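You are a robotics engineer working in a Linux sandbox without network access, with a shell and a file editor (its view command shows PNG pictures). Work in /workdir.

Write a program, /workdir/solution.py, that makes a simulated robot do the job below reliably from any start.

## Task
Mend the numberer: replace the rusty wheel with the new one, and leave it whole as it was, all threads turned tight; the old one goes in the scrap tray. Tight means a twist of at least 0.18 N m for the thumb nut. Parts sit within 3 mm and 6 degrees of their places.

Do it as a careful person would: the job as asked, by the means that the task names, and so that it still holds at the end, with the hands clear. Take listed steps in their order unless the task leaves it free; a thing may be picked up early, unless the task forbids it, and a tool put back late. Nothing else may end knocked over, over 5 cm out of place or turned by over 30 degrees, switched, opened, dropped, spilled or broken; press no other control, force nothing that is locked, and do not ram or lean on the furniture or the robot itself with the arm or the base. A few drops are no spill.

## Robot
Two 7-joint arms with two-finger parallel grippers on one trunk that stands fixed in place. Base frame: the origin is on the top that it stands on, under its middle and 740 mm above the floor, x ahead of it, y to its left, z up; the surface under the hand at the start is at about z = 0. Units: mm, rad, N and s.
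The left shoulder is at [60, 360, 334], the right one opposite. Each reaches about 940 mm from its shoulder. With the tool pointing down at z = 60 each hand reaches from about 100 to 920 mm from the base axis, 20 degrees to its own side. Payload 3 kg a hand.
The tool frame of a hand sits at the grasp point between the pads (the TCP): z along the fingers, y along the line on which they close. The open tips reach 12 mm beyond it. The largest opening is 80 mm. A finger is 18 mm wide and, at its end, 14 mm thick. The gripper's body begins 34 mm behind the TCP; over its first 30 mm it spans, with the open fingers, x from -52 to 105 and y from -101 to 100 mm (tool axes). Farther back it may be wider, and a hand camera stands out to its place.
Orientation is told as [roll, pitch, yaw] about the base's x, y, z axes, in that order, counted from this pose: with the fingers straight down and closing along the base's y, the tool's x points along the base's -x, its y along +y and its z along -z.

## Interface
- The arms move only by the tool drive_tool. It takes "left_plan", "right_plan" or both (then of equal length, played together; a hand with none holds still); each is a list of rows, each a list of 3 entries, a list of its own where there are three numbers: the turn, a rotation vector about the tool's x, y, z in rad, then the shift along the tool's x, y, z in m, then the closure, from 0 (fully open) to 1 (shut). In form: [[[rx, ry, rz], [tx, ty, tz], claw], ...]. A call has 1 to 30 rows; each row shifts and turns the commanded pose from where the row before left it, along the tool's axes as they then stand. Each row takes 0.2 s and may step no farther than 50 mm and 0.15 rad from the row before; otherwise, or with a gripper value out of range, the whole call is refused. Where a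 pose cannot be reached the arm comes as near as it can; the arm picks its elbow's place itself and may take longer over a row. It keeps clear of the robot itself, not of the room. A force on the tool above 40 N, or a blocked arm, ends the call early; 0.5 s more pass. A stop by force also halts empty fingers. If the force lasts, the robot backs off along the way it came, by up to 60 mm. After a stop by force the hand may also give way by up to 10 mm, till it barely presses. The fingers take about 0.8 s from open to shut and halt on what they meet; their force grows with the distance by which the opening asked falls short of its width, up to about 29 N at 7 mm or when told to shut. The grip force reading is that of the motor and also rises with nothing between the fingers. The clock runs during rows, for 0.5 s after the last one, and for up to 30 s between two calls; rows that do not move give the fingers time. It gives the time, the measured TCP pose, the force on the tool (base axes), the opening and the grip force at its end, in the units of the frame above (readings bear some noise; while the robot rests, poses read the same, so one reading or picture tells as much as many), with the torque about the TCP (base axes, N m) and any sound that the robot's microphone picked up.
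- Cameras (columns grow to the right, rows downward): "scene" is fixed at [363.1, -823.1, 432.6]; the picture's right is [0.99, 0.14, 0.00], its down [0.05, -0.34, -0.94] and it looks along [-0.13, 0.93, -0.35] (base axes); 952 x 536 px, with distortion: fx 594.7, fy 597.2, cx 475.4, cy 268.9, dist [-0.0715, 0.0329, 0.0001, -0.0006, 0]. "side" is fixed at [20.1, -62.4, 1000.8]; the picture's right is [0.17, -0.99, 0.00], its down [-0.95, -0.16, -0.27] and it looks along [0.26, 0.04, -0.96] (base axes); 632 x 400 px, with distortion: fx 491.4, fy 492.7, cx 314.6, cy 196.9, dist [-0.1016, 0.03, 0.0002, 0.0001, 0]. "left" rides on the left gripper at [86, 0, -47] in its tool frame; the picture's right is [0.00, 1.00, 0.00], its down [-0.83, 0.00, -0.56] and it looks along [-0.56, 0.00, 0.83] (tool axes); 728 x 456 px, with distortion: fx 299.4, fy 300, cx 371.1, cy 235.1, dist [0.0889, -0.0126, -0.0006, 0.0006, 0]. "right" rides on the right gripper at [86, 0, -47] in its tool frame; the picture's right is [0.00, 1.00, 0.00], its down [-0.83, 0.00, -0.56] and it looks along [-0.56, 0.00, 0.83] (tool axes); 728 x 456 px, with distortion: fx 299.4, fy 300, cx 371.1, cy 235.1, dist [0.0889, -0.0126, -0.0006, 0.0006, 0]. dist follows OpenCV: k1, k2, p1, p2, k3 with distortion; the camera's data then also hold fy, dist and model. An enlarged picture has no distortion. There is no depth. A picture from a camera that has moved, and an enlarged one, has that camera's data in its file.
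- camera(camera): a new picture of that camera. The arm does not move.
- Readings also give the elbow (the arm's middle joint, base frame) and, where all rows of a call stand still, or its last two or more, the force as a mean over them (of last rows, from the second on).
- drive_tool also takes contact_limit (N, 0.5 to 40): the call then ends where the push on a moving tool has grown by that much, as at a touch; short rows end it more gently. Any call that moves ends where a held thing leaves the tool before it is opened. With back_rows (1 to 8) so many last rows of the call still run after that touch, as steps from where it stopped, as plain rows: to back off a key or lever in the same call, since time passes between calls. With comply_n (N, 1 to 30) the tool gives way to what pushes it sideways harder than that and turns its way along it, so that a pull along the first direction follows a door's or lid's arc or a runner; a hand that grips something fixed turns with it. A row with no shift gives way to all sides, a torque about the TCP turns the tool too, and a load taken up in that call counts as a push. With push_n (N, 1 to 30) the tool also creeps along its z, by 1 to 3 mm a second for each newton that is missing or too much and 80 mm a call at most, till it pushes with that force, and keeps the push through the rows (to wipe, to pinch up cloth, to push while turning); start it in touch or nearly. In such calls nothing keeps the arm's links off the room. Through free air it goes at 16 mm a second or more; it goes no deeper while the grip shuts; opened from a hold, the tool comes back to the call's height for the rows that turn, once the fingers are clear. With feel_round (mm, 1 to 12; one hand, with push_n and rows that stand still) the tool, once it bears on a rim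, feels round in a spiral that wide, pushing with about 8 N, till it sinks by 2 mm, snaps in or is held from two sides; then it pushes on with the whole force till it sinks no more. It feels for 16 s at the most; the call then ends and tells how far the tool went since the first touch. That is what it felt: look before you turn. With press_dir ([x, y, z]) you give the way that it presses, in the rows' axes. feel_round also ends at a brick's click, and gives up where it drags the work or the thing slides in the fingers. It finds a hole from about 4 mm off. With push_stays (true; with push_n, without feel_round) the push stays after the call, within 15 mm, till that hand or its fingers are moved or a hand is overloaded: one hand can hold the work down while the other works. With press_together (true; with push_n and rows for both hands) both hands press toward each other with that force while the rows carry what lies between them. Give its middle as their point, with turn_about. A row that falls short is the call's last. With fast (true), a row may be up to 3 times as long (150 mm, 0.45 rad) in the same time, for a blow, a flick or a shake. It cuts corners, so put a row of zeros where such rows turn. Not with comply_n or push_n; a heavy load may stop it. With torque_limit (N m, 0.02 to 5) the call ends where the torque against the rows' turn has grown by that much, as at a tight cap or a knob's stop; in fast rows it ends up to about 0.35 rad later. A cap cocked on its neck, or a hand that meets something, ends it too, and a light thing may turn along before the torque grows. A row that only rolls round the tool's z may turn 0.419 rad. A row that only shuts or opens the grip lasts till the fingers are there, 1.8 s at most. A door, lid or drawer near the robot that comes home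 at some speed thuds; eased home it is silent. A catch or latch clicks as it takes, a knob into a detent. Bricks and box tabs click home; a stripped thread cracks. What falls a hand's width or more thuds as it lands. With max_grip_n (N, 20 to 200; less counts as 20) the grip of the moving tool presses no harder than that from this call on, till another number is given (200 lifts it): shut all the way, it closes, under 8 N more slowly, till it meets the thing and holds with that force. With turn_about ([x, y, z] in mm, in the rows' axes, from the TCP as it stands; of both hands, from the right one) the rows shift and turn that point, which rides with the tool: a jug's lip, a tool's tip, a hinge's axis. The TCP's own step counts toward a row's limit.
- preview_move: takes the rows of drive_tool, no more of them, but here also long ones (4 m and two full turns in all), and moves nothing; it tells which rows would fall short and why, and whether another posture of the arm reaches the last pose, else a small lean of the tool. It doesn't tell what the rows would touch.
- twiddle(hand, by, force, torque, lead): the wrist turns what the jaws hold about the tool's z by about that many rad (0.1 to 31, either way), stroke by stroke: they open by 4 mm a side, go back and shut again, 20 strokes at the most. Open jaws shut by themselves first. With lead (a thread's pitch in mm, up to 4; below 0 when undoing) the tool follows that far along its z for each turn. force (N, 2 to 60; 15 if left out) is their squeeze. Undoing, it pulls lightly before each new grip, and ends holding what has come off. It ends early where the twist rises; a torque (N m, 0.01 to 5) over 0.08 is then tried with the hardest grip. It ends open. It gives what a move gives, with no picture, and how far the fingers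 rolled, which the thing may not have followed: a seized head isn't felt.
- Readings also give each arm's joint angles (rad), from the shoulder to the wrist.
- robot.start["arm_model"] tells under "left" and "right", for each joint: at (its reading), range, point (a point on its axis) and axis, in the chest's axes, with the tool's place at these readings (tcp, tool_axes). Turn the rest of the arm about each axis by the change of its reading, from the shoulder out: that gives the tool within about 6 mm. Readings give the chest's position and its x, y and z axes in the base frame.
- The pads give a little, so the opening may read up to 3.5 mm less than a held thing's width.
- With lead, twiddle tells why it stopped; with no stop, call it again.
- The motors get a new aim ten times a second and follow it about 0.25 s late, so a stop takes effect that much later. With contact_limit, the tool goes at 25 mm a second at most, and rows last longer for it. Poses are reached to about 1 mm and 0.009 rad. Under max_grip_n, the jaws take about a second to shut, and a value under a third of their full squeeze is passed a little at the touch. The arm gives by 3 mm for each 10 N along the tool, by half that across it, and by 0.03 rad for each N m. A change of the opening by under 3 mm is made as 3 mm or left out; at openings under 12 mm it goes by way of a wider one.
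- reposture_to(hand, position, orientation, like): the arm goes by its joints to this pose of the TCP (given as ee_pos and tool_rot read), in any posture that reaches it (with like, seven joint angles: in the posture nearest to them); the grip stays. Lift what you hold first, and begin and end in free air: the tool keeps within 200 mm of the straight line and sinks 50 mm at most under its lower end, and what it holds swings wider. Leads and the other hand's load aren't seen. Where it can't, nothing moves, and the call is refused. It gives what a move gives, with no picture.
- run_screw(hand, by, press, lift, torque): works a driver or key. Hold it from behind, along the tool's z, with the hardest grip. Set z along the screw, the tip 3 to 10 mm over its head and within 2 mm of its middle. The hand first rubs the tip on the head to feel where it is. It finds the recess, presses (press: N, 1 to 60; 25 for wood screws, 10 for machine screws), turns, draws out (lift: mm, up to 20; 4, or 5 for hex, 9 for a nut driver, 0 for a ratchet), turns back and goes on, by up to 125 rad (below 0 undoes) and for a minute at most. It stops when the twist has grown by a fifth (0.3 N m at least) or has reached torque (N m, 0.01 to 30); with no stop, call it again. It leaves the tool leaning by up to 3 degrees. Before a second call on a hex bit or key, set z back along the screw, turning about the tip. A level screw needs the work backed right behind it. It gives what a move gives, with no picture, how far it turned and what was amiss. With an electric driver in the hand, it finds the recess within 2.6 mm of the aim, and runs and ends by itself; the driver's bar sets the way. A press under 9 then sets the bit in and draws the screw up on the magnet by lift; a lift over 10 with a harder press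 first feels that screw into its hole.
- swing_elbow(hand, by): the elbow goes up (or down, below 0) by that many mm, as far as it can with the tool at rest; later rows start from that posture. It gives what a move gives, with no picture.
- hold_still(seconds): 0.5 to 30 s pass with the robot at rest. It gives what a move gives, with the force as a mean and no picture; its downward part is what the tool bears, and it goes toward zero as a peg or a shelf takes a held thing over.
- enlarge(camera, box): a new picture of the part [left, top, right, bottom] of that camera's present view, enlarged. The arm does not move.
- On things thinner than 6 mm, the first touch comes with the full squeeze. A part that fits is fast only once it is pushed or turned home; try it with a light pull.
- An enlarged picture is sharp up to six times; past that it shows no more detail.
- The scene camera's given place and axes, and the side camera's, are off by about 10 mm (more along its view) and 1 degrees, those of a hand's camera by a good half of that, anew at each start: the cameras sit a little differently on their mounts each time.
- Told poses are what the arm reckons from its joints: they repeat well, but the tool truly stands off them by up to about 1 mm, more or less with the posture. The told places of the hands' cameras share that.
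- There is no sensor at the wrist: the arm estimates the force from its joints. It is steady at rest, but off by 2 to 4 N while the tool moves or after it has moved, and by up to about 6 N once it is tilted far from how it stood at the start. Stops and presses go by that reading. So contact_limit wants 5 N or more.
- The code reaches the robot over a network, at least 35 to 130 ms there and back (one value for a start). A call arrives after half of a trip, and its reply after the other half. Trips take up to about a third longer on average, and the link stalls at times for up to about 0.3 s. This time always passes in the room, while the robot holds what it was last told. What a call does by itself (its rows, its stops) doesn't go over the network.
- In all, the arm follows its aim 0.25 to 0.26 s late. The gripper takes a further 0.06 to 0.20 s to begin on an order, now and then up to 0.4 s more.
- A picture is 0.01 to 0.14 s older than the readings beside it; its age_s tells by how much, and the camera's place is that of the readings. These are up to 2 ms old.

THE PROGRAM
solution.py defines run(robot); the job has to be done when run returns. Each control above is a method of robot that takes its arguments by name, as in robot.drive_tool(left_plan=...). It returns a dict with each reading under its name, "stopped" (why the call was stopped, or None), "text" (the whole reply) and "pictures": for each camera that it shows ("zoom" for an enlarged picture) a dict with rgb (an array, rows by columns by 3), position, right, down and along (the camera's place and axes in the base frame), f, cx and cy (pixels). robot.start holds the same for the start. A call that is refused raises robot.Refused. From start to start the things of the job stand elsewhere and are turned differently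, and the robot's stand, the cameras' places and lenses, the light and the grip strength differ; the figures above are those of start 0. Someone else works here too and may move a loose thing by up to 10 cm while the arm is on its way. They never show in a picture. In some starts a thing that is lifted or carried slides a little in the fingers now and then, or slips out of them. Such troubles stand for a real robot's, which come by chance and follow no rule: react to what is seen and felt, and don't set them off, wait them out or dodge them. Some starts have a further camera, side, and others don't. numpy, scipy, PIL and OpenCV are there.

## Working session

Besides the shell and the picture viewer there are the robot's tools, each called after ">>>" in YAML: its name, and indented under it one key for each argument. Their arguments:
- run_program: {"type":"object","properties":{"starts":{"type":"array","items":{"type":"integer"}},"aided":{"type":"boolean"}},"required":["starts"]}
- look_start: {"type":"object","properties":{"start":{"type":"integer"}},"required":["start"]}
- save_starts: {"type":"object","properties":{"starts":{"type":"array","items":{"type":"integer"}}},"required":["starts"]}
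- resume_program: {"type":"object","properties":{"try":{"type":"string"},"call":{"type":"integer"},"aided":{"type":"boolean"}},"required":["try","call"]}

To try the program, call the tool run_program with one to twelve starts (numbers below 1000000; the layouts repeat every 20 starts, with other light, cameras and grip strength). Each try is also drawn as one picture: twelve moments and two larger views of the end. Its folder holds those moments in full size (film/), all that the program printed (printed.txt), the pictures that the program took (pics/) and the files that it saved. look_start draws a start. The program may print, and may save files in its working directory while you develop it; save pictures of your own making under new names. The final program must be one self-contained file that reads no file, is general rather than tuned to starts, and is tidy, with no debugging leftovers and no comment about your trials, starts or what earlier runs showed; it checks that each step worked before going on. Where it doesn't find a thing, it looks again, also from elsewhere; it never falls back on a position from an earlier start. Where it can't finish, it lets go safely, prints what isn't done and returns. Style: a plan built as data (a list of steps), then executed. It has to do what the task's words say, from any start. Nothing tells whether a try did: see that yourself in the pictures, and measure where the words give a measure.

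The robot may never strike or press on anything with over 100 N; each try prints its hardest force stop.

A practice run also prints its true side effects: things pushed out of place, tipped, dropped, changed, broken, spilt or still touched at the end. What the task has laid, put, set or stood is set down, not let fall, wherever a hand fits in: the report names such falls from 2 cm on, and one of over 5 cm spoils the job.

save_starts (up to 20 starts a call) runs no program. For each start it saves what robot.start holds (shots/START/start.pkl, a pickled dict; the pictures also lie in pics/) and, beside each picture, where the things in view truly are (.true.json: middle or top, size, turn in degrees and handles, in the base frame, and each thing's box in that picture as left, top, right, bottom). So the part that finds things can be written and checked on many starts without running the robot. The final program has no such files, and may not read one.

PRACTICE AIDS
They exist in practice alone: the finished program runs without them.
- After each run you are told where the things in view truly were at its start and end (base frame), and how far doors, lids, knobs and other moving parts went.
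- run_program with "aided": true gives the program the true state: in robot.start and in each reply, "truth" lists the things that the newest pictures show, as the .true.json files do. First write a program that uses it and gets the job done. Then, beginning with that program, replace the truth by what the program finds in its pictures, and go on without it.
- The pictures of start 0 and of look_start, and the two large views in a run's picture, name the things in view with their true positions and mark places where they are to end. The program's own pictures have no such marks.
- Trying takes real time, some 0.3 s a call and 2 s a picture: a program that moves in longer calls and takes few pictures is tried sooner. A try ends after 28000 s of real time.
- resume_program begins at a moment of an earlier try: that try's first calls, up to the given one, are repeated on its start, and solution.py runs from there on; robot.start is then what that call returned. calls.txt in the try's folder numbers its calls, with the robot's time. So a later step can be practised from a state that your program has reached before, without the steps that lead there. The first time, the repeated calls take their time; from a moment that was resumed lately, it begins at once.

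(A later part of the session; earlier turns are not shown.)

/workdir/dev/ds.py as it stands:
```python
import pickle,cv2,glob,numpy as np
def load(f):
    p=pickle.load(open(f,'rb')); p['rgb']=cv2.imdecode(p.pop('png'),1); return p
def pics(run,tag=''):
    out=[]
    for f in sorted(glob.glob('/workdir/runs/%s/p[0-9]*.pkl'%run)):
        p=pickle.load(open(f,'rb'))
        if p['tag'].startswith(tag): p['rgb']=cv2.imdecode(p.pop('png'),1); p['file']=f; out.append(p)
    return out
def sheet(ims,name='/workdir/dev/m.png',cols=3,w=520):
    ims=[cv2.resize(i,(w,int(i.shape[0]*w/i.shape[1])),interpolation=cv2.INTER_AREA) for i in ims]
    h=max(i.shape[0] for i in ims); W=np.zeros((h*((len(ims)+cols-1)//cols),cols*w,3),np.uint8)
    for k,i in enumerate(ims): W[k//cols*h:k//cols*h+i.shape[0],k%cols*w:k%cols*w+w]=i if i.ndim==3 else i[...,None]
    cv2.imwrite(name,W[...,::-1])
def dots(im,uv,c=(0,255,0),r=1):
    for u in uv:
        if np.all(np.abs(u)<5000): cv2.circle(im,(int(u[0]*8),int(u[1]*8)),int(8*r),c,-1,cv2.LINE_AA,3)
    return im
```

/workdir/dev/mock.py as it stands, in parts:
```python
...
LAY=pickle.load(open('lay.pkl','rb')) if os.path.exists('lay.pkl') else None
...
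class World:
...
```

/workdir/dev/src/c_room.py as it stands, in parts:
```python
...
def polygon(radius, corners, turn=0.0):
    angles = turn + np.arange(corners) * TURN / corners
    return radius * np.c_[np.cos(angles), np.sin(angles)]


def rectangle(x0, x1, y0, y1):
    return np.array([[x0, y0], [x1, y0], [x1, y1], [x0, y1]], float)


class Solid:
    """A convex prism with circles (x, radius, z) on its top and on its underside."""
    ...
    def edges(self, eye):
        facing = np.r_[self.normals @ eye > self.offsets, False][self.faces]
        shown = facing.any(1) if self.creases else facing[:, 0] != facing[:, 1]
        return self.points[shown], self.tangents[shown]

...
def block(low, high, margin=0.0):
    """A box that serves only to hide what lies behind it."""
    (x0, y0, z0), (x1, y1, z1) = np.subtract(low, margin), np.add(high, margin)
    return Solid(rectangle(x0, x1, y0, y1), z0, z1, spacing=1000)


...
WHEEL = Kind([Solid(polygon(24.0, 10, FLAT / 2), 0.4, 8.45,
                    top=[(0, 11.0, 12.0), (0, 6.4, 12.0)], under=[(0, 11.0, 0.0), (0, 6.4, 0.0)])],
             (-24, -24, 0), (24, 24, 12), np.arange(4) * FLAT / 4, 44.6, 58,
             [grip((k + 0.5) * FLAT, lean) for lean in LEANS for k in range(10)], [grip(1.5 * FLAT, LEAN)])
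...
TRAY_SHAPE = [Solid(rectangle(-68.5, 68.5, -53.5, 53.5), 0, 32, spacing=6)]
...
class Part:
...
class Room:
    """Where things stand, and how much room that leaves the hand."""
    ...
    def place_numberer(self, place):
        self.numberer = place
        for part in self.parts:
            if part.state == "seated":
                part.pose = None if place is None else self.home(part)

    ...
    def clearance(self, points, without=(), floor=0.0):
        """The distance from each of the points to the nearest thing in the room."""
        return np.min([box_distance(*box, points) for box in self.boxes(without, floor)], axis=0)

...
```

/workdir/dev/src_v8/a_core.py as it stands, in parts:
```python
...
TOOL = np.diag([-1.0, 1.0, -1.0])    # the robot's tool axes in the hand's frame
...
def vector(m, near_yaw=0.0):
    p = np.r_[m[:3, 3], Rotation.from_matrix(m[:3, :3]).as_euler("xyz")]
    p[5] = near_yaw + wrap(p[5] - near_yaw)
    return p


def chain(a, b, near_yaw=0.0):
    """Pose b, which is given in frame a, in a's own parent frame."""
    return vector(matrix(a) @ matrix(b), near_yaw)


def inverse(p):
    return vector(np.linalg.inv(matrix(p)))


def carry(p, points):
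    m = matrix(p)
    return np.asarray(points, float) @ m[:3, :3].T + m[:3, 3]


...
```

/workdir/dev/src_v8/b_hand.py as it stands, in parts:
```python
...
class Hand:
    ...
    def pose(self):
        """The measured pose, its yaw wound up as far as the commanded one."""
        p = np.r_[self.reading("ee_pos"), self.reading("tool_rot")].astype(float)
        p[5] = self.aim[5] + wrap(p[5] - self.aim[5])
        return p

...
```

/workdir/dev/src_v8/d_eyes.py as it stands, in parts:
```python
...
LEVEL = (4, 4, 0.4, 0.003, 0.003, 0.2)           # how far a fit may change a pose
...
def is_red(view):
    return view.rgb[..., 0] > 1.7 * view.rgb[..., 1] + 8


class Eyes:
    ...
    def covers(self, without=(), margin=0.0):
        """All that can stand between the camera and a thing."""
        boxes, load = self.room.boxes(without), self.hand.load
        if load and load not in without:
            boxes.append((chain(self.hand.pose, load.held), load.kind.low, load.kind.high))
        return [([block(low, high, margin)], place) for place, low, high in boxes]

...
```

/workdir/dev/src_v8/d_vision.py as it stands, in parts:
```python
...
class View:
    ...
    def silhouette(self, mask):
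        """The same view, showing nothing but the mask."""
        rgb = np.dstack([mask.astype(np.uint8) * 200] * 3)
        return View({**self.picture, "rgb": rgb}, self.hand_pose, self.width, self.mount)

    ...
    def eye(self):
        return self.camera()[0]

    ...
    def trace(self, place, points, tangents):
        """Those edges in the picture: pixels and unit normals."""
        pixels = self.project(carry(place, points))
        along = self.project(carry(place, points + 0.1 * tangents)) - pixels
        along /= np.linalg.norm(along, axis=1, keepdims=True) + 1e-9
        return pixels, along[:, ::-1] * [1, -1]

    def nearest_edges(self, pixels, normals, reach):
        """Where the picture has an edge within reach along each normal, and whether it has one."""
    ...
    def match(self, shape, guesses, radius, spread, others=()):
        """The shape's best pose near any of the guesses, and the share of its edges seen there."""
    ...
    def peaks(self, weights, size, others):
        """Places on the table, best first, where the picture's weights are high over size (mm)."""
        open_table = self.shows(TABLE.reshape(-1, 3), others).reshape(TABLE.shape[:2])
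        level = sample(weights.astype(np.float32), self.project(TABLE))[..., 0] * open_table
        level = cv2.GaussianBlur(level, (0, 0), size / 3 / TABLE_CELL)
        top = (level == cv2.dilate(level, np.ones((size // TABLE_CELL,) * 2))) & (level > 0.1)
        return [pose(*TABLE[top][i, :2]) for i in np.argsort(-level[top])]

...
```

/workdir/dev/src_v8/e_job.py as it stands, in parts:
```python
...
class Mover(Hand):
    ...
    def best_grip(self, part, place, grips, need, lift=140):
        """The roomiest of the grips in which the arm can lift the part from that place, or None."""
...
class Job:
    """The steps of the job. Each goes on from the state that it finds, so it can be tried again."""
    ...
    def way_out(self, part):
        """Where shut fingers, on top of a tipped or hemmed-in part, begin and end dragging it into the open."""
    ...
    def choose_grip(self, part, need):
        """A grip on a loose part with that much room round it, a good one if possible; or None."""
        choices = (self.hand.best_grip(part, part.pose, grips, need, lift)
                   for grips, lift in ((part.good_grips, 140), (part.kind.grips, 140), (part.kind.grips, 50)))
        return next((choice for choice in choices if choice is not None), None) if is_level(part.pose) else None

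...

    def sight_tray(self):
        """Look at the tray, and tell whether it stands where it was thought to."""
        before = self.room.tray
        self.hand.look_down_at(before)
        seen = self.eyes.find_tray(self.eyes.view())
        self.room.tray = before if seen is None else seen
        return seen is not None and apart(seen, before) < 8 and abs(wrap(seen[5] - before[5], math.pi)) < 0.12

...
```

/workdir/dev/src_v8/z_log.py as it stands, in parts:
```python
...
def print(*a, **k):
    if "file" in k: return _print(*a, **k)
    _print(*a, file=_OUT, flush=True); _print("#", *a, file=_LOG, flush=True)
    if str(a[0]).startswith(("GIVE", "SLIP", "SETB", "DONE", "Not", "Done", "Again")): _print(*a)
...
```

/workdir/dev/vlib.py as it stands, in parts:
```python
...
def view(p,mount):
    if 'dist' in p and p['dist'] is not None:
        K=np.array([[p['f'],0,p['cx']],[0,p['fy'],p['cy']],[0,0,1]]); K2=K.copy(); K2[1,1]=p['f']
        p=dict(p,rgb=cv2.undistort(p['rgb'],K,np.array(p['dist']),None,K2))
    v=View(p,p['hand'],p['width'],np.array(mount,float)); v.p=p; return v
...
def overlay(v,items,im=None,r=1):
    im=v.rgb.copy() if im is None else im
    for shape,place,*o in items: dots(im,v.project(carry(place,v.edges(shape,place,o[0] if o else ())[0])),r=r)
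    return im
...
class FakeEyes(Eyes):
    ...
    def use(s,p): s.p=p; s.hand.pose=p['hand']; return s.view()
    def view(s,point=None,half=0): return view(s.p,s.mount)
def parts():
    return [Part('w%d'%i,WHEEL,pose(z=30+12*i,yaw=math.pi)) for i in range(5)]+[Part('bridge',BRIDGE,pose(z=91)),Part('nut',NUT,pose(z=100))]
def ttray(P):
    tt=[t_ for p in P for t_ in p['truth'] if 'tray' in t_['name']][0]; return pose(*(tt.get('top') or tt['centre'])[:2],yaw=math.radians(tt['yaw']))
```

View /workdir/runs/044_start112/film.png

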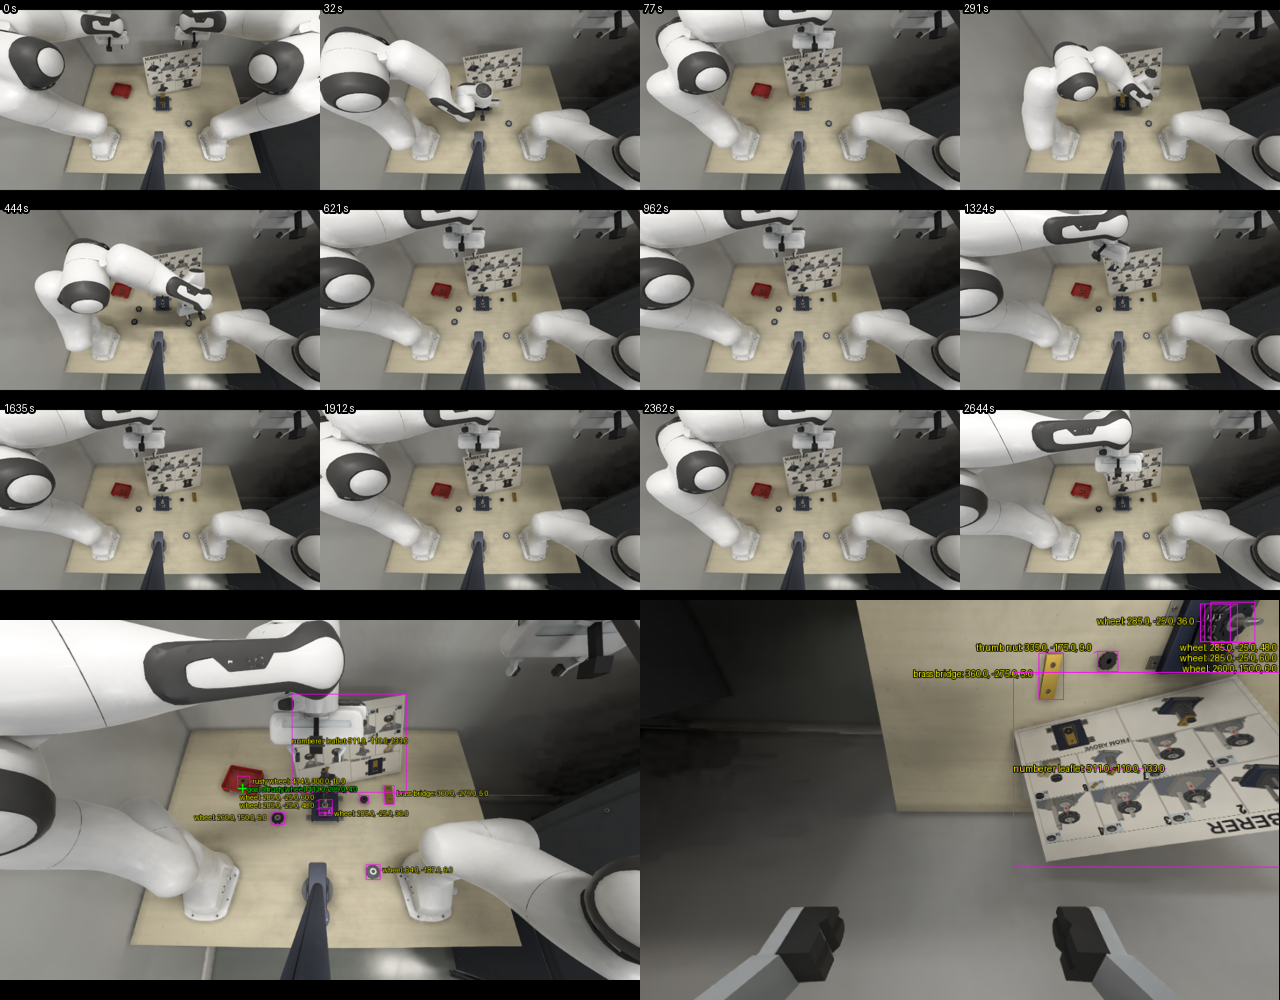

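```bash
cd /workdir/dev; cat > t70.py <<'E'
from mock import *
import mock
job=Job(Robot); mock.W=World(job,LAY[12],np.random.default_rng(0),0)
for k,L in enumerate(LAY): print(k,L['N'][[0,1,5]].round(1),'spare',L['spare'][:2].round(),'tray',L['tray'][[0,1,5]].round(1))
room=job.room; part=job.spare; part.state='loose'; part.unread=True
room.numberer=None
print('     ',''.join('%5d'%y for y in range(300,-321,-40)))
for x in range(240,-21,-20):
    row=''
    for y in range(300,-321,-40):
        part.pose=pose(x,y)
        if room.clearance(carry(part.pose,np.c_[polygon(24,10),np.zeros(10)+5]),[part]).min()<0: c='#'
        else:
            c='g' if job.choose_grip(part,3) is not None else 'd' if job.way_out(part) is not None else '-' if job.choose_grip(part,-3) is not None else '.'
            c+='R' if job.helper.best_grip(part,part.pose,WHEEL.grips,3,50) is not None else ' '
        row+='%5s'%c
    print('%5d'%x,row,flush=True)
E
OMP_NUM_THREADS=1 timeout 550 python t70.py; nproc
```

```text
0 [285. -75.   0.] spare [285.  45.] tray [368.  188.   -1.1]
1 [335. -75.   0.] spare [ 179. -102.] tray [398.  217.   -2.2]
2 [335. -75.   0.] spare [ 289. -205.] tray [234.  200.   -2.1]
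3 [385. -75.   0.] spare [500. -72.] tray [469.  200.   -1.6]
4 [335. -75.   0.] spare [159. -87.] tray [253.  229.   -2.1]
5 [385. -75.   0.] spare [ 229. -129.] tray [486.  193.   -0.9]
6 [335. -75.   0.] spare [ 256. -203.] tray [266.  165.   -1.9]
7 [335. -75.   0.] spare [ 270. -228.] tray [217.  212.   -1.5]
8 [285. -75.   0.] spare [ 298. -181.] tray [247.  258.   -1.6]
9 [385. -75.   0.] spare [ 420. -253.] tray [307.  196.   -1.3]
10 [335. -75.   0.] spare [ 199. -150.] tray [336.  218.   -2.1]
11 [385. -25.   0.] spare [ 274. -277.] tray [351.  306.   -1.6]
12 [285. -25.   0.] spare [ 150. -210.] tray [413.  299.   -1.8]
13 [385. -75.   0.] spare [ 438. -213.] tray [369.  265.   -1.2]
14 [385. -25.   0.] spare [ 271. -181.] tray [330.  210.   -1.5]
15 [385. -25.   0.] spare [ 288. -171.] tray [323.  166.   -1.8]
16 [385. -25.   0.] spare [ 367. -228.] tray [373.  234.   -1.9]
17 [385. -25.   0.] spare [ 258. -230.] tray [308.  239.   -2.1]
18 [385. -75.   0.] spare [ 392. -203.] tray [281.  212.   -1.1]
19 [235.  25.   0.] spare [214. -82.] tray [295. 358.  -1.]
        300  260  220  180  140  100   60   20  -20  -60 -100 -140 -180 -220 -260 -300
  240    gR   gR   gR   gR   gR   gR   gR   gR   gR   gR   gR   gR   gR   gR   gR   gR
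  220    gR   gR   gR   gR   gR   gR   gR   gR   gR   gR   gR   gR   gR   gR   gR   g 
  200    .R   gR   gR   gR   gR   gR   gR   gR   gR   gR   gR   gR   gR   gR   g    g 
  180    .    .R   gR   gR   gR   gR   gR   gR   gR   gR   gR   gR   gR   g    g    . 
  160    .    .R   gR   gR   gR   gR   gR   gR   gR   gR   gR   gR   gR   g    g    . 
  140     #   .    gR   gR   gR   gR   gR   gR   gR   gR   gR   gR   gR   g    .     #
  120     #    #   .    gR   gR   gR   .    .    .    .    gR   gR   g    g     #    #
  100     #    #   .    d    d    gR    #    #    #    #   g    g    g    d     #    #
   80     #    #   .    .    .    .     #    #    #    #   d    g    g    .     #    #
   60     #    #   .    .    .    .     #    #    #    #   d    g    .    .     #    #
   40     #    #   .    .    .    .     #    #    #    #   .    .    .    .     #    #
   20     #    #   .    .    .    .     #    #    #    #   .    .    .    .     #    #
    0     #    #   .    .    .    .     #    #    #    #   .    .    .    .     #    #
  -20     #    #   .    .    .    .     #    #    #    #   .    .    .    .     #    #
2
```

```bash
cd /workdir; ls runs/044_start110/pics | grep png | tr '\n' ' '; echo; grep -n enlarge runs/044_start110/calls.txt | tr '\n' ';'; cat dev/mont.py
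```

```text
000_left.png 000_right.png 000_scene.png 000_side.png 015_zoom.png 018_zoom.png 019_zoom.png 024_zoom.png 029_zoom.png 032_zoom.png 038_zoom.png 042_zoom.png 048_zoom.png 052_zoom.png 059_zoom.png 074_zoom.png 075_zoom.png 097_zoom.png 107_zoom.png 118_zoom.png 130_zoom.png 145_zoom.png 154_zoom.png 165_zoom.png 180_zoom.png 200_zoom.png 202_zoom.png 204_zoom.png 206_zoom.png 211_zoom.png 213_zoom.png 215_zoom.png 217_zoom.png 225_zoom.png 226_zoom.png 234_zoom.png 238_zoom.png 245_zoom.png 251_zoom.png 262_zoom.png 275_zoom.png 286_zoom.png 295_zoom.png 305_zoom.png 320_zoom.png 327_zoom.png 332_zoom.png 342_zoom.png 349_zoom.png 358_zoom.png 371_zoom.png 379_zoom.png 380_zoom.png 391_zoom.png 401_zoom.png 408_zoom.png 415_zoom.png 427_zoom.png 440_zoom.png 
13:13 12.9 s enlarge;16:16 15.2 s enlarge;17:17 15.7 s enlarge;21:21 19.7 s enlarge;25:25 23.5 s enlarge;28:28 25.9 s enlarge;33:33 32.4 s enlarge;36:36 34.6 s enlarge;41:41 40.0 s enlarge;45:45 43.3 s enlarge;51:51 49.7 s enlarge;63:63 64.5 s enlarge;64:64 65.7 s enlarge;81:81 274.5 s enlarge;90:90 286.5 s enlarge;100:100 303.7 s enlarge;111:111 318.4 s enlarge;125:125 338.1 s enlarge;134:134 349.5 s enlarge;144:144 364.6 s enlarge;158:158 381.5 s enlarge;177:177 405.6 s enlarge;179:179 407.3 s enlarge;181:181 409.0 s enlarge;183:183 410.6 s enlarge;187:187 414.0 s enlarge;189:189 415.6 s enlarge;191:191 417.3 s enlarge;193:193 419.0 s enlarge;201:201 426.9 s enlarge;202:202 427.7 s enlarge;209:209 438.9 s enlarge;213:213 446.4 s enlarge;220:220 453.9 s enlarge;225:225 462.3 s enlarge;236:236 477.2 s enlarge;248:248 491.1 s enlarge;259:259 506.3 s enlarge;267:267 519.5 s enlarge;277:277 529.7 s enlarge;291:291 547.8 s enlarge;298:298 559.1 s enlarge;303:303 564.5 s enlarge;312:312 578.2 s enlarge;319:319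 588.3 s enlarge;328:328 598.4 s enlarge;340:340 616.7 s enlarge;348:348 625.1 s enlarge;349:349 626.3 s enlarge;359:359 637.6 s enlarge;369:369 651.8 s enlarge;376:376 660.6 s enlarge;383:383 668.5 s enlarge;394:394 687.6 s enlarge;405:405 851.4 s enlarge;import sys
from PIL import Image
out,cols,w=sys.argv[1],int(sys.argv[2]),int(sys.argv[3]); fs=sys.argv[4:]
rot=0
if fs[0]=='rot': rot=180; fs=fs[1:]
ims=[Image.open(f).convert('RGB').rotate(rot) for f in fs]
ims=[i.resize((w,int(i.height*w/i.width)),Image.LANCZOS) for i in ims]
h=max(i.height for i in ims)
W=Image.new('RGB',(cols*w,h*((len(ims)+cols-1)//cols)))
for k,i in enumerate(ims): W.paste(i,(k%cols*w,k//cols*h))
W.save(out)
```

```bash
cd /workdir; P=runs/044_start110/pics; python dev/mont.py dev/m.png 3 480 $P/074_zoom.png $P/200_zoom.png $P/202_zoom.png $P/206_zoom.png $P/211_zoom.png $P/217_zoom.png $P/225_zoom.png $P/226_zoom.png $P/238_zoom.png
```

```text
(no output)
```

View /workdir/dev/m.png

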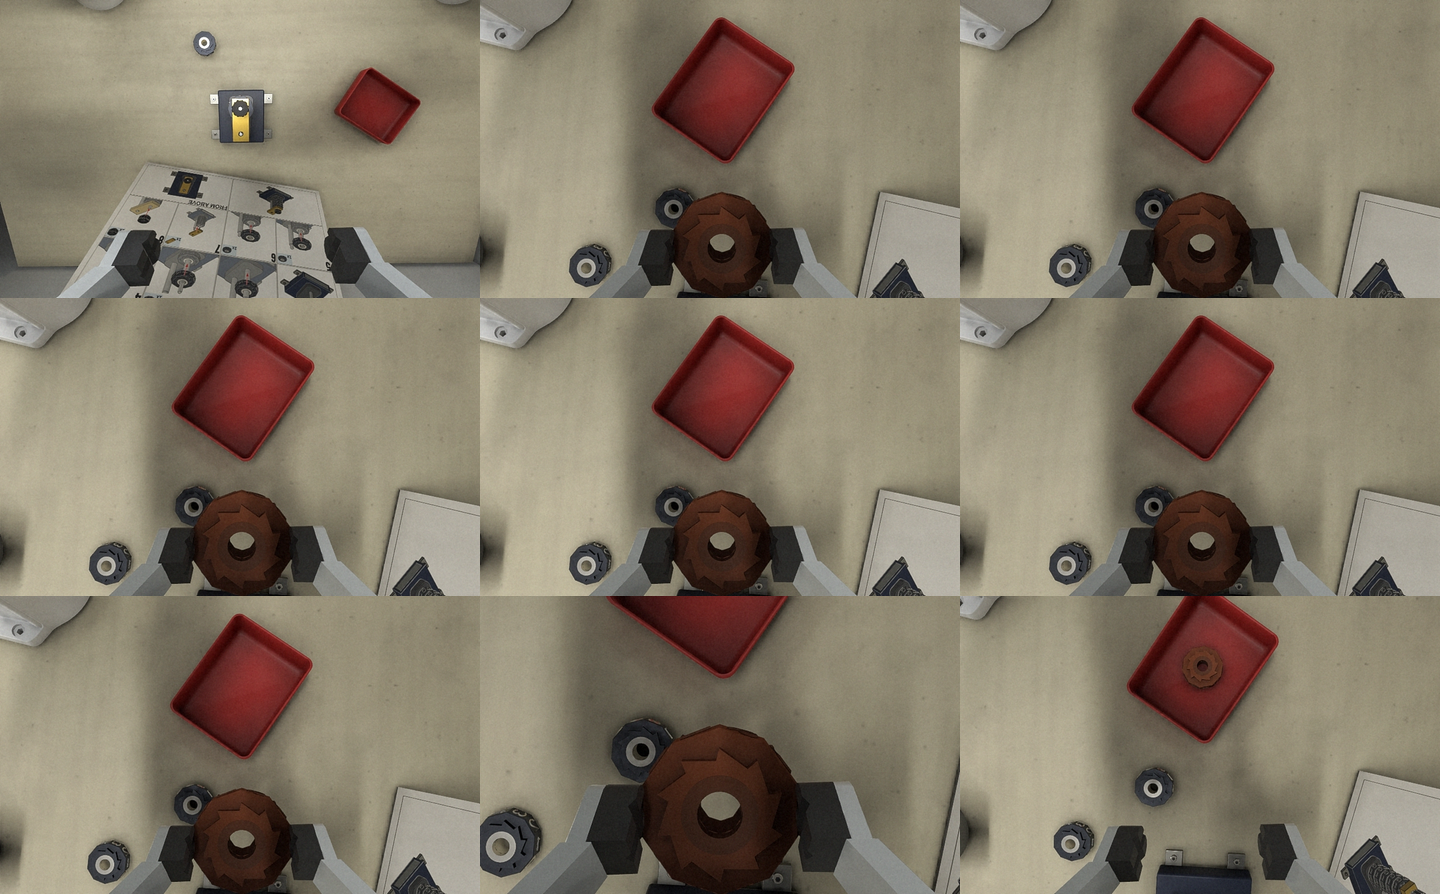

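```bash
cd /workdir/dev; cat vlib.py; cat ../runs/044_start110/pics/200_zoom.json; cat ../runs/044_start110/pics/000_left.json; ls ../runs/044_start110/pics | head -12
```

```text
import sys,os,time; sys.path.insert(0,'/workdir/dev')
from ds import *
for f in ('a_core','b_hand','c_room','d_vision','d_eyes'):
    if os.path.exists('/workdir/dev/src/%s.py'%f): exec(compile(open('/workdir/dev/src/%s.py'%f).read(),f,'exec'))
np.set_printoptions(precision=2,suppress=True,linewidth=220)
def view(p,mount):
    if 'dist' in p and p['dist'] is not None:
        K=np.array([[p['f'],0,p['cx']],[0,p['fy'],p['cy']],[0,0,1]]); K2=K.copy(); K2[1,1]=p['f']
        p=dict(p,rgb=cv2.undistort(p['rgb'],K,np.array(p['dist']),None,K2))
    v=View(p,p['hand'],p['width'],np.array(mount,float)); v.p=p; return v
def tposes(p,name):
    out=[]
    for t in p['truth']:
        if t['name']==name and 'centre' in t:
            c=np.array(t['centre']); yaw=math.radians(t['yaw'])
            if 'wheel' in name: q=pose(*(c-[0,0,6]),yaw=yaw+1.5*math.pi)
            elif 'bridge' in name: q=chain(pose(*c,yaw=yaw+math.pi/2),pose(-21,0,-4.5))
            elif 'nut' in name: q=pose(*(c-[0,0,8.5]),yaw=yaw)
            else: q=pose(*c[:2],yaw=yaw)
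            out.append(q)
    return out
def overlay(v,items,im=None,r=1):
    im=v.rgb.copy() if im is None else im
    for shape,place,*o in items: dots(im,v.project(carry(place,v.edges(shape,place,o[0] if o else ())[0])),r=r)
    return im
RUNS=[os.path.basename(r) for r in sorted(glob.glob('/workdir/runs/016*')+glob.glob('/workdir/runs/019*')) if not r.endswith('016_start5')]
SUR=['020_start%d'%k for k in range(10)]+['021_start%d'%k for k in range(10,20)]
class FakeHand:
    load=None; side='left'
class FakeEyes(Eyes):
    def __init__(s,room,mount=np.zeros(6)): s.room=room; s.hand=FakeHand(); s.mount=np.array(mount,float)
    def use(s,p): s.p=p; s.hand.pose=p['hand']; return s.view()
    def view(s,point=None,half=0): return view(s.p,s.mount)
def parts():
    return [Part('w%d'%i,WHEEL,pose(z=30+12*i,yaw=math.pi)) for i in range(5)]+[Part('bridge',BRIDGE,pose(z=91)),Part('nut',NUT,pose(z=100))]
def ttray(P):
    tt=[t_ for p in P for t_ in p['truth'] if 'tray' in t_['name']][0]; return pose(*(tt.get('top') or tt['centre'])[:2],yaw=math.radians(tt['yaw']))
{"position": [340.9, 129.0, 260.0], "right": [0.9973, 0.0734, -0.0002], "down": [0.0733, -0.9953, -0.0635], "along": [-0.0048, 0.0632, -0.998], "f": 311.4, "cx": 370.4, "cy": 232.9, "age_s": 0.022}{"position": [512.6, 136.9, 392.5], "right": [0.0031, 1.0, 0.0009], "down": [0.8273, -0.0031, 0.5618], "along": [0.5618, -0.0009, -0.8273], "f": 299.4, "cx": 371.1, "cy": 235.1, "fy": 300.0, "dist": [0.0889, -0.0126, -0.0006, 0.0006, 0], "model": "radial", "age_s": 0.043}000_left.json
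000_left.png
000_right.json
000_right.png
000_scene.json
000_scene.png
000_side.json
000_side.png
015_zoom.json
015_zoom.png
018_zoom.json
018_zoom.png
```

```bash
cd /workdir/dev; cat > t71.py <<'E'
from vlib import *
import json
from PIL import Image
def load(run,n,width,mount=np.zeros(6)):
    b='/workdir/runs/%s/pics/%03d_zoom'%(run,n); p=json.load(open(b+'.json')); p['rgb']=np.array(Image.open(b+'.png').convert('RGB'))
    C=np.column_stack([p[a] for a in('right','down','along')]); Ct=np.column_stack([[0,1,0],[-.8273,0,-.5618],[-.5618,0,.8273]])
    Rt=Rotation.from_matrix(C@Ct.T).as_matrix(); m=np.eye(4); m[:3,:3]=Rt@TOOL; m[:3,3]=p['position']-Rt@[86,0,-47]
    p['hand']=vector(m); p['width']=width; return p
if __name__=='__main__':
  ims=[]
  for n in (200,202,211,217,225):
    p=load('044_start110',n,44.6); room=Room(parts()); room.place_numberer(pose(335,-75)); E=FakeEyes(room); v=E.use(p)
    w=Part('r',WHEEL,None,'held',held=inverse(WHEEL.seat_grips[0])); E.hand.load=w
    cov,red=E.covers(['tray']),is_red(v); pk=v.peaks(red,100,cov); print(n,p['hand'],[q[:2] for q in pk])
    place,share=v.silhouette(red).match(TRAY_SHAPE,[pk[0]+pose(yaw=y) for y in np.arange(0,math.pi,.1)],35,LEVEL,cov); print('  ',place,share)
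    ims.append(overlay(v,[(TRAY_SHAPE,place)],np.dstack([red*np.uint8(120)]*3)))
  Image.fromarray(np.vstack([np.hstack(ims[:2]),np.hstack(ims[3:])])).save('m.png')
E
python t71.py
```

```text
200 [343.76  89.98 170.14  -0.     0.66  -1.5 ] [array([333., 228.])]
   [331.8  216.62   0.08  -0.    -0.     1.04] 0.4714192325653507
202 [343.75  89.78 170.14   0.     0.66  -1.5 ] [array([333., 228.])]
   [331.8  216.51   0.07  -0.    -0.     1.04] 0.4730582966215806
211 [343.86  89.78 170.54   0.     0.66  -1.5 ] [array([333., 228.])]
   [331.7  216.57   0.05   0.    -0.     1.04] 0.47008036367300277
217 [343.86  89.78 170.54   0.     0.66  -1.5 ] [array([333., 228.])]
   [331.68 216.54   0.04   0.    -0.     1.03] 0.4683912871832524
225 [344.6   89.48 170.27   0.01   0.66  -1.5 ] [array([333., 228.])]
   [332.21 216.72   0.16   0.    -0.     1.04] 0.6430557433660338
```

View /workdir/dev/m.png

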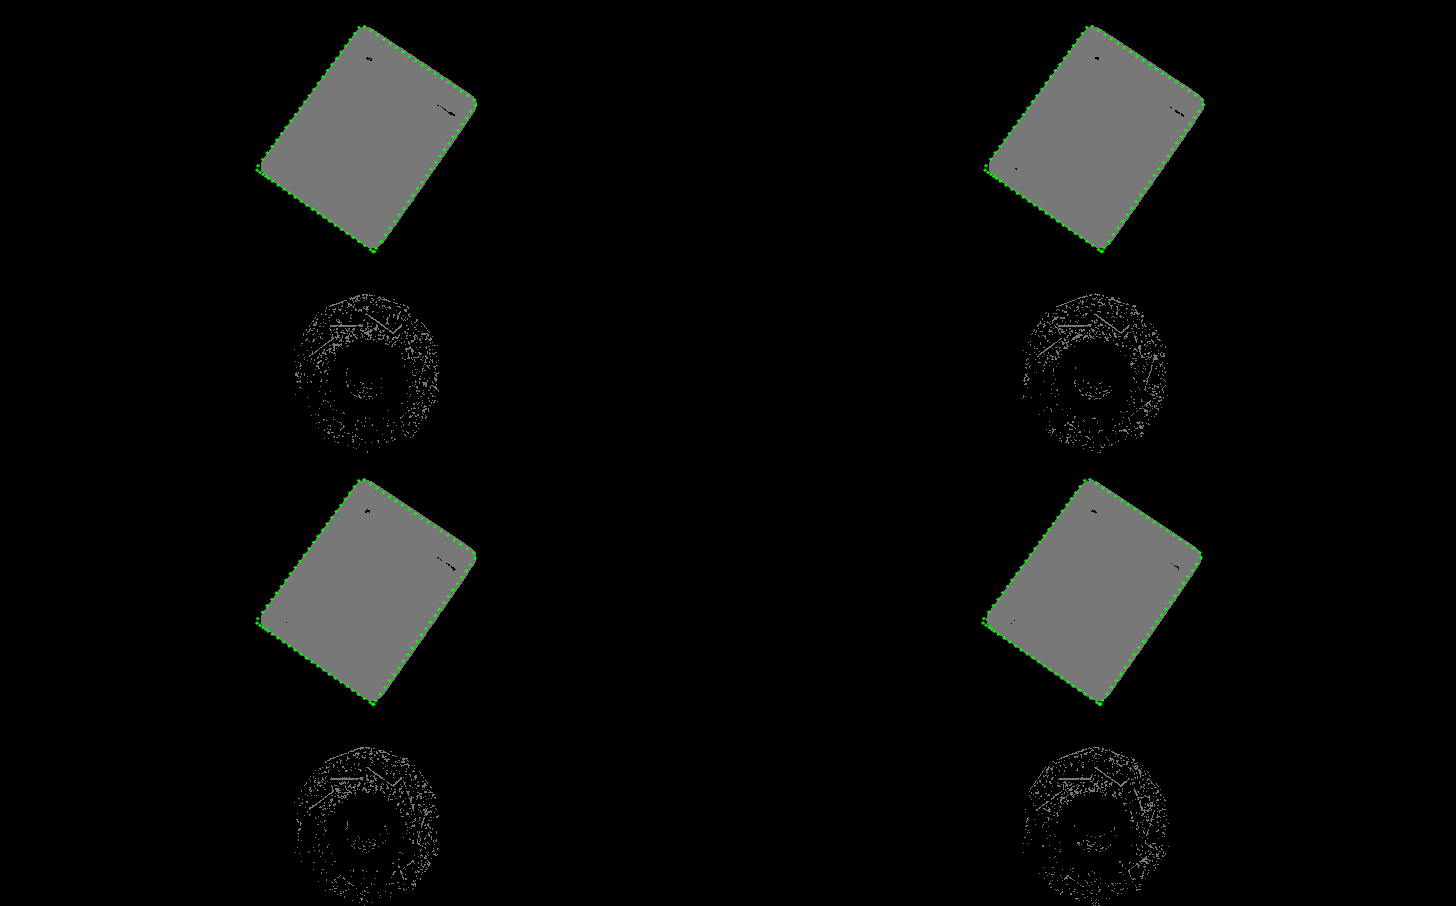

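```bash
cd /workdir/dev; cat ds.py; cat > t72.py <<'E'
from vlib import *
import glob
for run in sorted(glob.glob('/workdir/runs/04[12]_start*')):
    r=os.path.basename(run); P=pics(r,'sight_tray')+pics(r,'locate')[:1]
    for p in P[:1]+P[-1:]:
        v=view(p,p['mount']); red=is_red(v); s=v.silhouette(red)
        tt=[t for t in p['truth'] if 'tray' in t['name']]
        if not tt: continue
        T=ttray([p]); others=[([block(WHEEL.low,WHEEL.high,3)],chain(p['hand'],p['held']))] if p['held'] is not None else []
        place,share=s.match(TRAY_SHAPE,[T],10,LEVEL,others)
        best=[]
        for a in np.arange(66,72,1.):
          for b in np.arange(51,57,1.):
            sh=[Solid(rectangle(-a,a,-b,b),0,32,spacing=6)]
            pix,n=s.trace(T,*s.edges(sh,T,others)); f,th=s.nearest_edges(pix,n,8); best.append((np.median(np.abs(((f-pix)*n).sum(1)))+np.mean(np.abs(((f-pix)*n).sum(1))),a,b))
        print(r,p['tag'],tt[0].get('size'),(place-T)[[0,1,2,5]],round(share,2),np.round(min(best),2))
E
python t72.py
```

```text
import pickle,cv2,glob,numpy as np
def load(f):
    p=pickle.load(open(f,'rb')); p['rgb']=cv2.imdecode(p.pop('png'),1); return p
def pics(run,tag=''):
    out=[]
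    for f in sorted(glob.glob('/workdir/runs/%s/p[0-9]*.pkl'%run)):
        p=pickle.load(open(f,'rb'))
        if p['tag'].startswith(tag): p['rgb']=cv2.imdecode(p.pop('png'),1); p['file']=f; out.append(p)
    return out
def sheet(ims,name='/workdir/dev/m.png',cols=3,w=520):
    ims=[cv2.resize(i,(w,int(i.shape[0]*w/i.shape[1])),interpolation=cv2.INTER_AREA) for i in ims]
    h=max(i.shape[0] for i in ims); W=np.zeros((h*((len(ims)+cols-1)//cols),cols*w,3),np.uint8)
    for k,i in enumerate(ims): W[k//cols*h:k//cols*h+i.shape[0],k%cols*w:k%cols*w+w]=i if i.ndim==3 else i[...,None]
    cv2.imwrite(name,W[...,::-1])
def dots(im,uv,c=(0,255,0),r=1):
    for u in uv:
        if np.all(np.abs(u)<5000): cv2.circle(im,(int(u[0]*8),int(u[1]*8)),int(8*r),c,-1,cv2.LINE_AA,3)
    return im
041_start63 sight_tray [134.0, 104.0] [-1.88  0.51  0.13  0.01] 0.71 [ 2.08 69.   54.  ]
041_start63 locate [134.0, 104.0] [-0.34  1.38 -0.1  -0.  ] 0.9 [ 1.13 66.   53.  ]
041_start66 sight_tray [134.0, 104.0] [0.13 1.36 0.18 0.  ] 0.86 [ 2.17 67.   54.  ]
041_start66 locate [134.0, 104.0] [ 0.38  2.36 -0.13  0.01] 0.92 [ 1.44 66.   53.  ]
041_start71 sight_tray [134.0, 104.0] [-0.74  0.33  0.17  0.  ] 0.88 [ 2.11 69.   54.  ]
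041_start71 locate [134.0, 104.0] [-0.69  1.98 -0.    0.01] 0.87 [ 1.15 67.   54.  ]
041_start72 sight_tray [134.0, 104.0] [ 0.35  0.23  0.3  -0.01] 0.86 [ 1.63 69.   54.  ]
041_start72 locate [134.0, 104.0] [ 3.19 -1.78 -0.02 -0.01] 0.9 [ 1. 67. 51.]
041_start77 sight_tray [134.0, 104.0] [0.54 0.34 0.32 0.01] 0.87 [ 2.17 68.   54.  ]
041_start77 locate [134.0, 104.0] [-1.1   2.71 -0.1   0.04] 0.83 [ 2.83 66.   53.  ]
041_start79 sight_tray [134.0, 104.0] [ 0.9  -0.49  0.27 -0.  ] 0.79 [ 2.07 69.   54.  ]
041_start79 locate [134.0, 104.0] [ 0.17 -0.14 -0.1  -0.  ] 0.78 [ 1.46 67.   53.  ]
042_start81 sight_tray [134.0, 104.0] [-1.77 -1.08  0.32 -0.  ] 0.86 [ 2.61 68.   54.  ]
042_start81 locate [134.0, 104.0] [-2.66  0.93 -0.11  0.01] 0.91 [ 2.26 68.   51.  ]
042_start82 sight_tray [134.0, 104.0] [0.42 0.12 0.22 0.  ] 0.78 [ 1.59 69.   54.  ]
042_start82 locate [134.0, 104.0] [-2.3   2.09 -0.11 -0.  ] 0.91 [ 2.58 68.   56.  ]
042_start83 sight_tray [134.0, 104.0] [ 0.48 -0.47  0.12  0.01] 0.87 [ 1.51 68.   54.  ]
042_start83 locate [134.0, 104.0] [ 0.79  0.31 -0.1   0.  ] 0.89 [ 0.92 67.   53.  ]
042_start84 sight_tray [134.0, 104.0] [-1.24  0.06  0.29 -0.01] 0.81 [ 1.81 69.   54.  ]
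042_start84 locate [134.0, 104.0] [-0.67  0.06 -0.11 -0.01] 0.85 [ 1.92 68.   51.  ]
042_start85 sight_tray [134.0, 104.0] [ 0.02 -0.59  0.31 -0.  ] 0.87 [ 1.27 69.   54.  ]
042_start85 locate [134.0, 104.0] [-0.72 -0.91 -0.06  0.  ] 0.73 [ 1.11 68.   52.  ]
042_start86 sight_tray [134.0, 104.0] [1.1  1.08 0.17 0.  ] 0.92 [ 2.01 68.   54.  ]
042_start86 locate [134.0, 104.0] [ 0.6   1.3  -0.12  0.01] 0.91 [ 1.03 67.   53.  ]
042_start87 sight_tray [134.0, 104.0] [ 1.07  1.01  0.16 -0.  ] 0.85 [ 2.19 68.   54.  ]
042_start87 locate [134.0, 104.0] [-0.16  1.1  -0.07 -0.  ] 0.89 [ 1.22 67.   53.  ]
042_start88 sight_tray [134.0, 104.0] [0.37 0.21 0.11 0.  ] 0.86 [ 1.27 68.   54.  ]
042_start88 locate [134.0, 104.0] [ 0.04  1.   -0.05  0.  ] 0.88 [ 0.78 67.   54.  ]
042_start89 sight_tray [134.0, 104.0] [-0.44  1.4   0.08  0.01] 0.86 [ 2.44 67.   54.  ]
042_start89 locate [134.0, 104.0] [-0.86  0.99 -0.03  0.01] 0.87 [ 1.7 69.  54. ]
042_start90 sight_tray [134.0, 104.0] [-1.61 -0.31  0.23  0.  ] 0.71 [ 2.36 70.   55.  ]
042_start90 locate [134.0, 104.0] [-2.74  0.71 -0.13  0.02] 0.9 [ 2.41 68.   55.  ]
042_start91 sight_tray [134.0, 104.0] [-1.61  0.28  0.1   0.  ] 0.9 [ 2.33 68.   53.  ]
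042_start91 locate [134.0, 104.0] [-1.31  2.08 -0.02  0.  ] 0.89 [ 1.67 67.   53.  ]
042_start93 sight_tray [134.0, 104.0] [0.47 0.   0.21 0.  ] 0.88 [ 1.39 69.   54.  ]
042_start93 locate [134.0, 104.0] [ 0.68 -0.33 -0.11 -0.  ] 0.89 [ 0.82 67.   53.  ]
```

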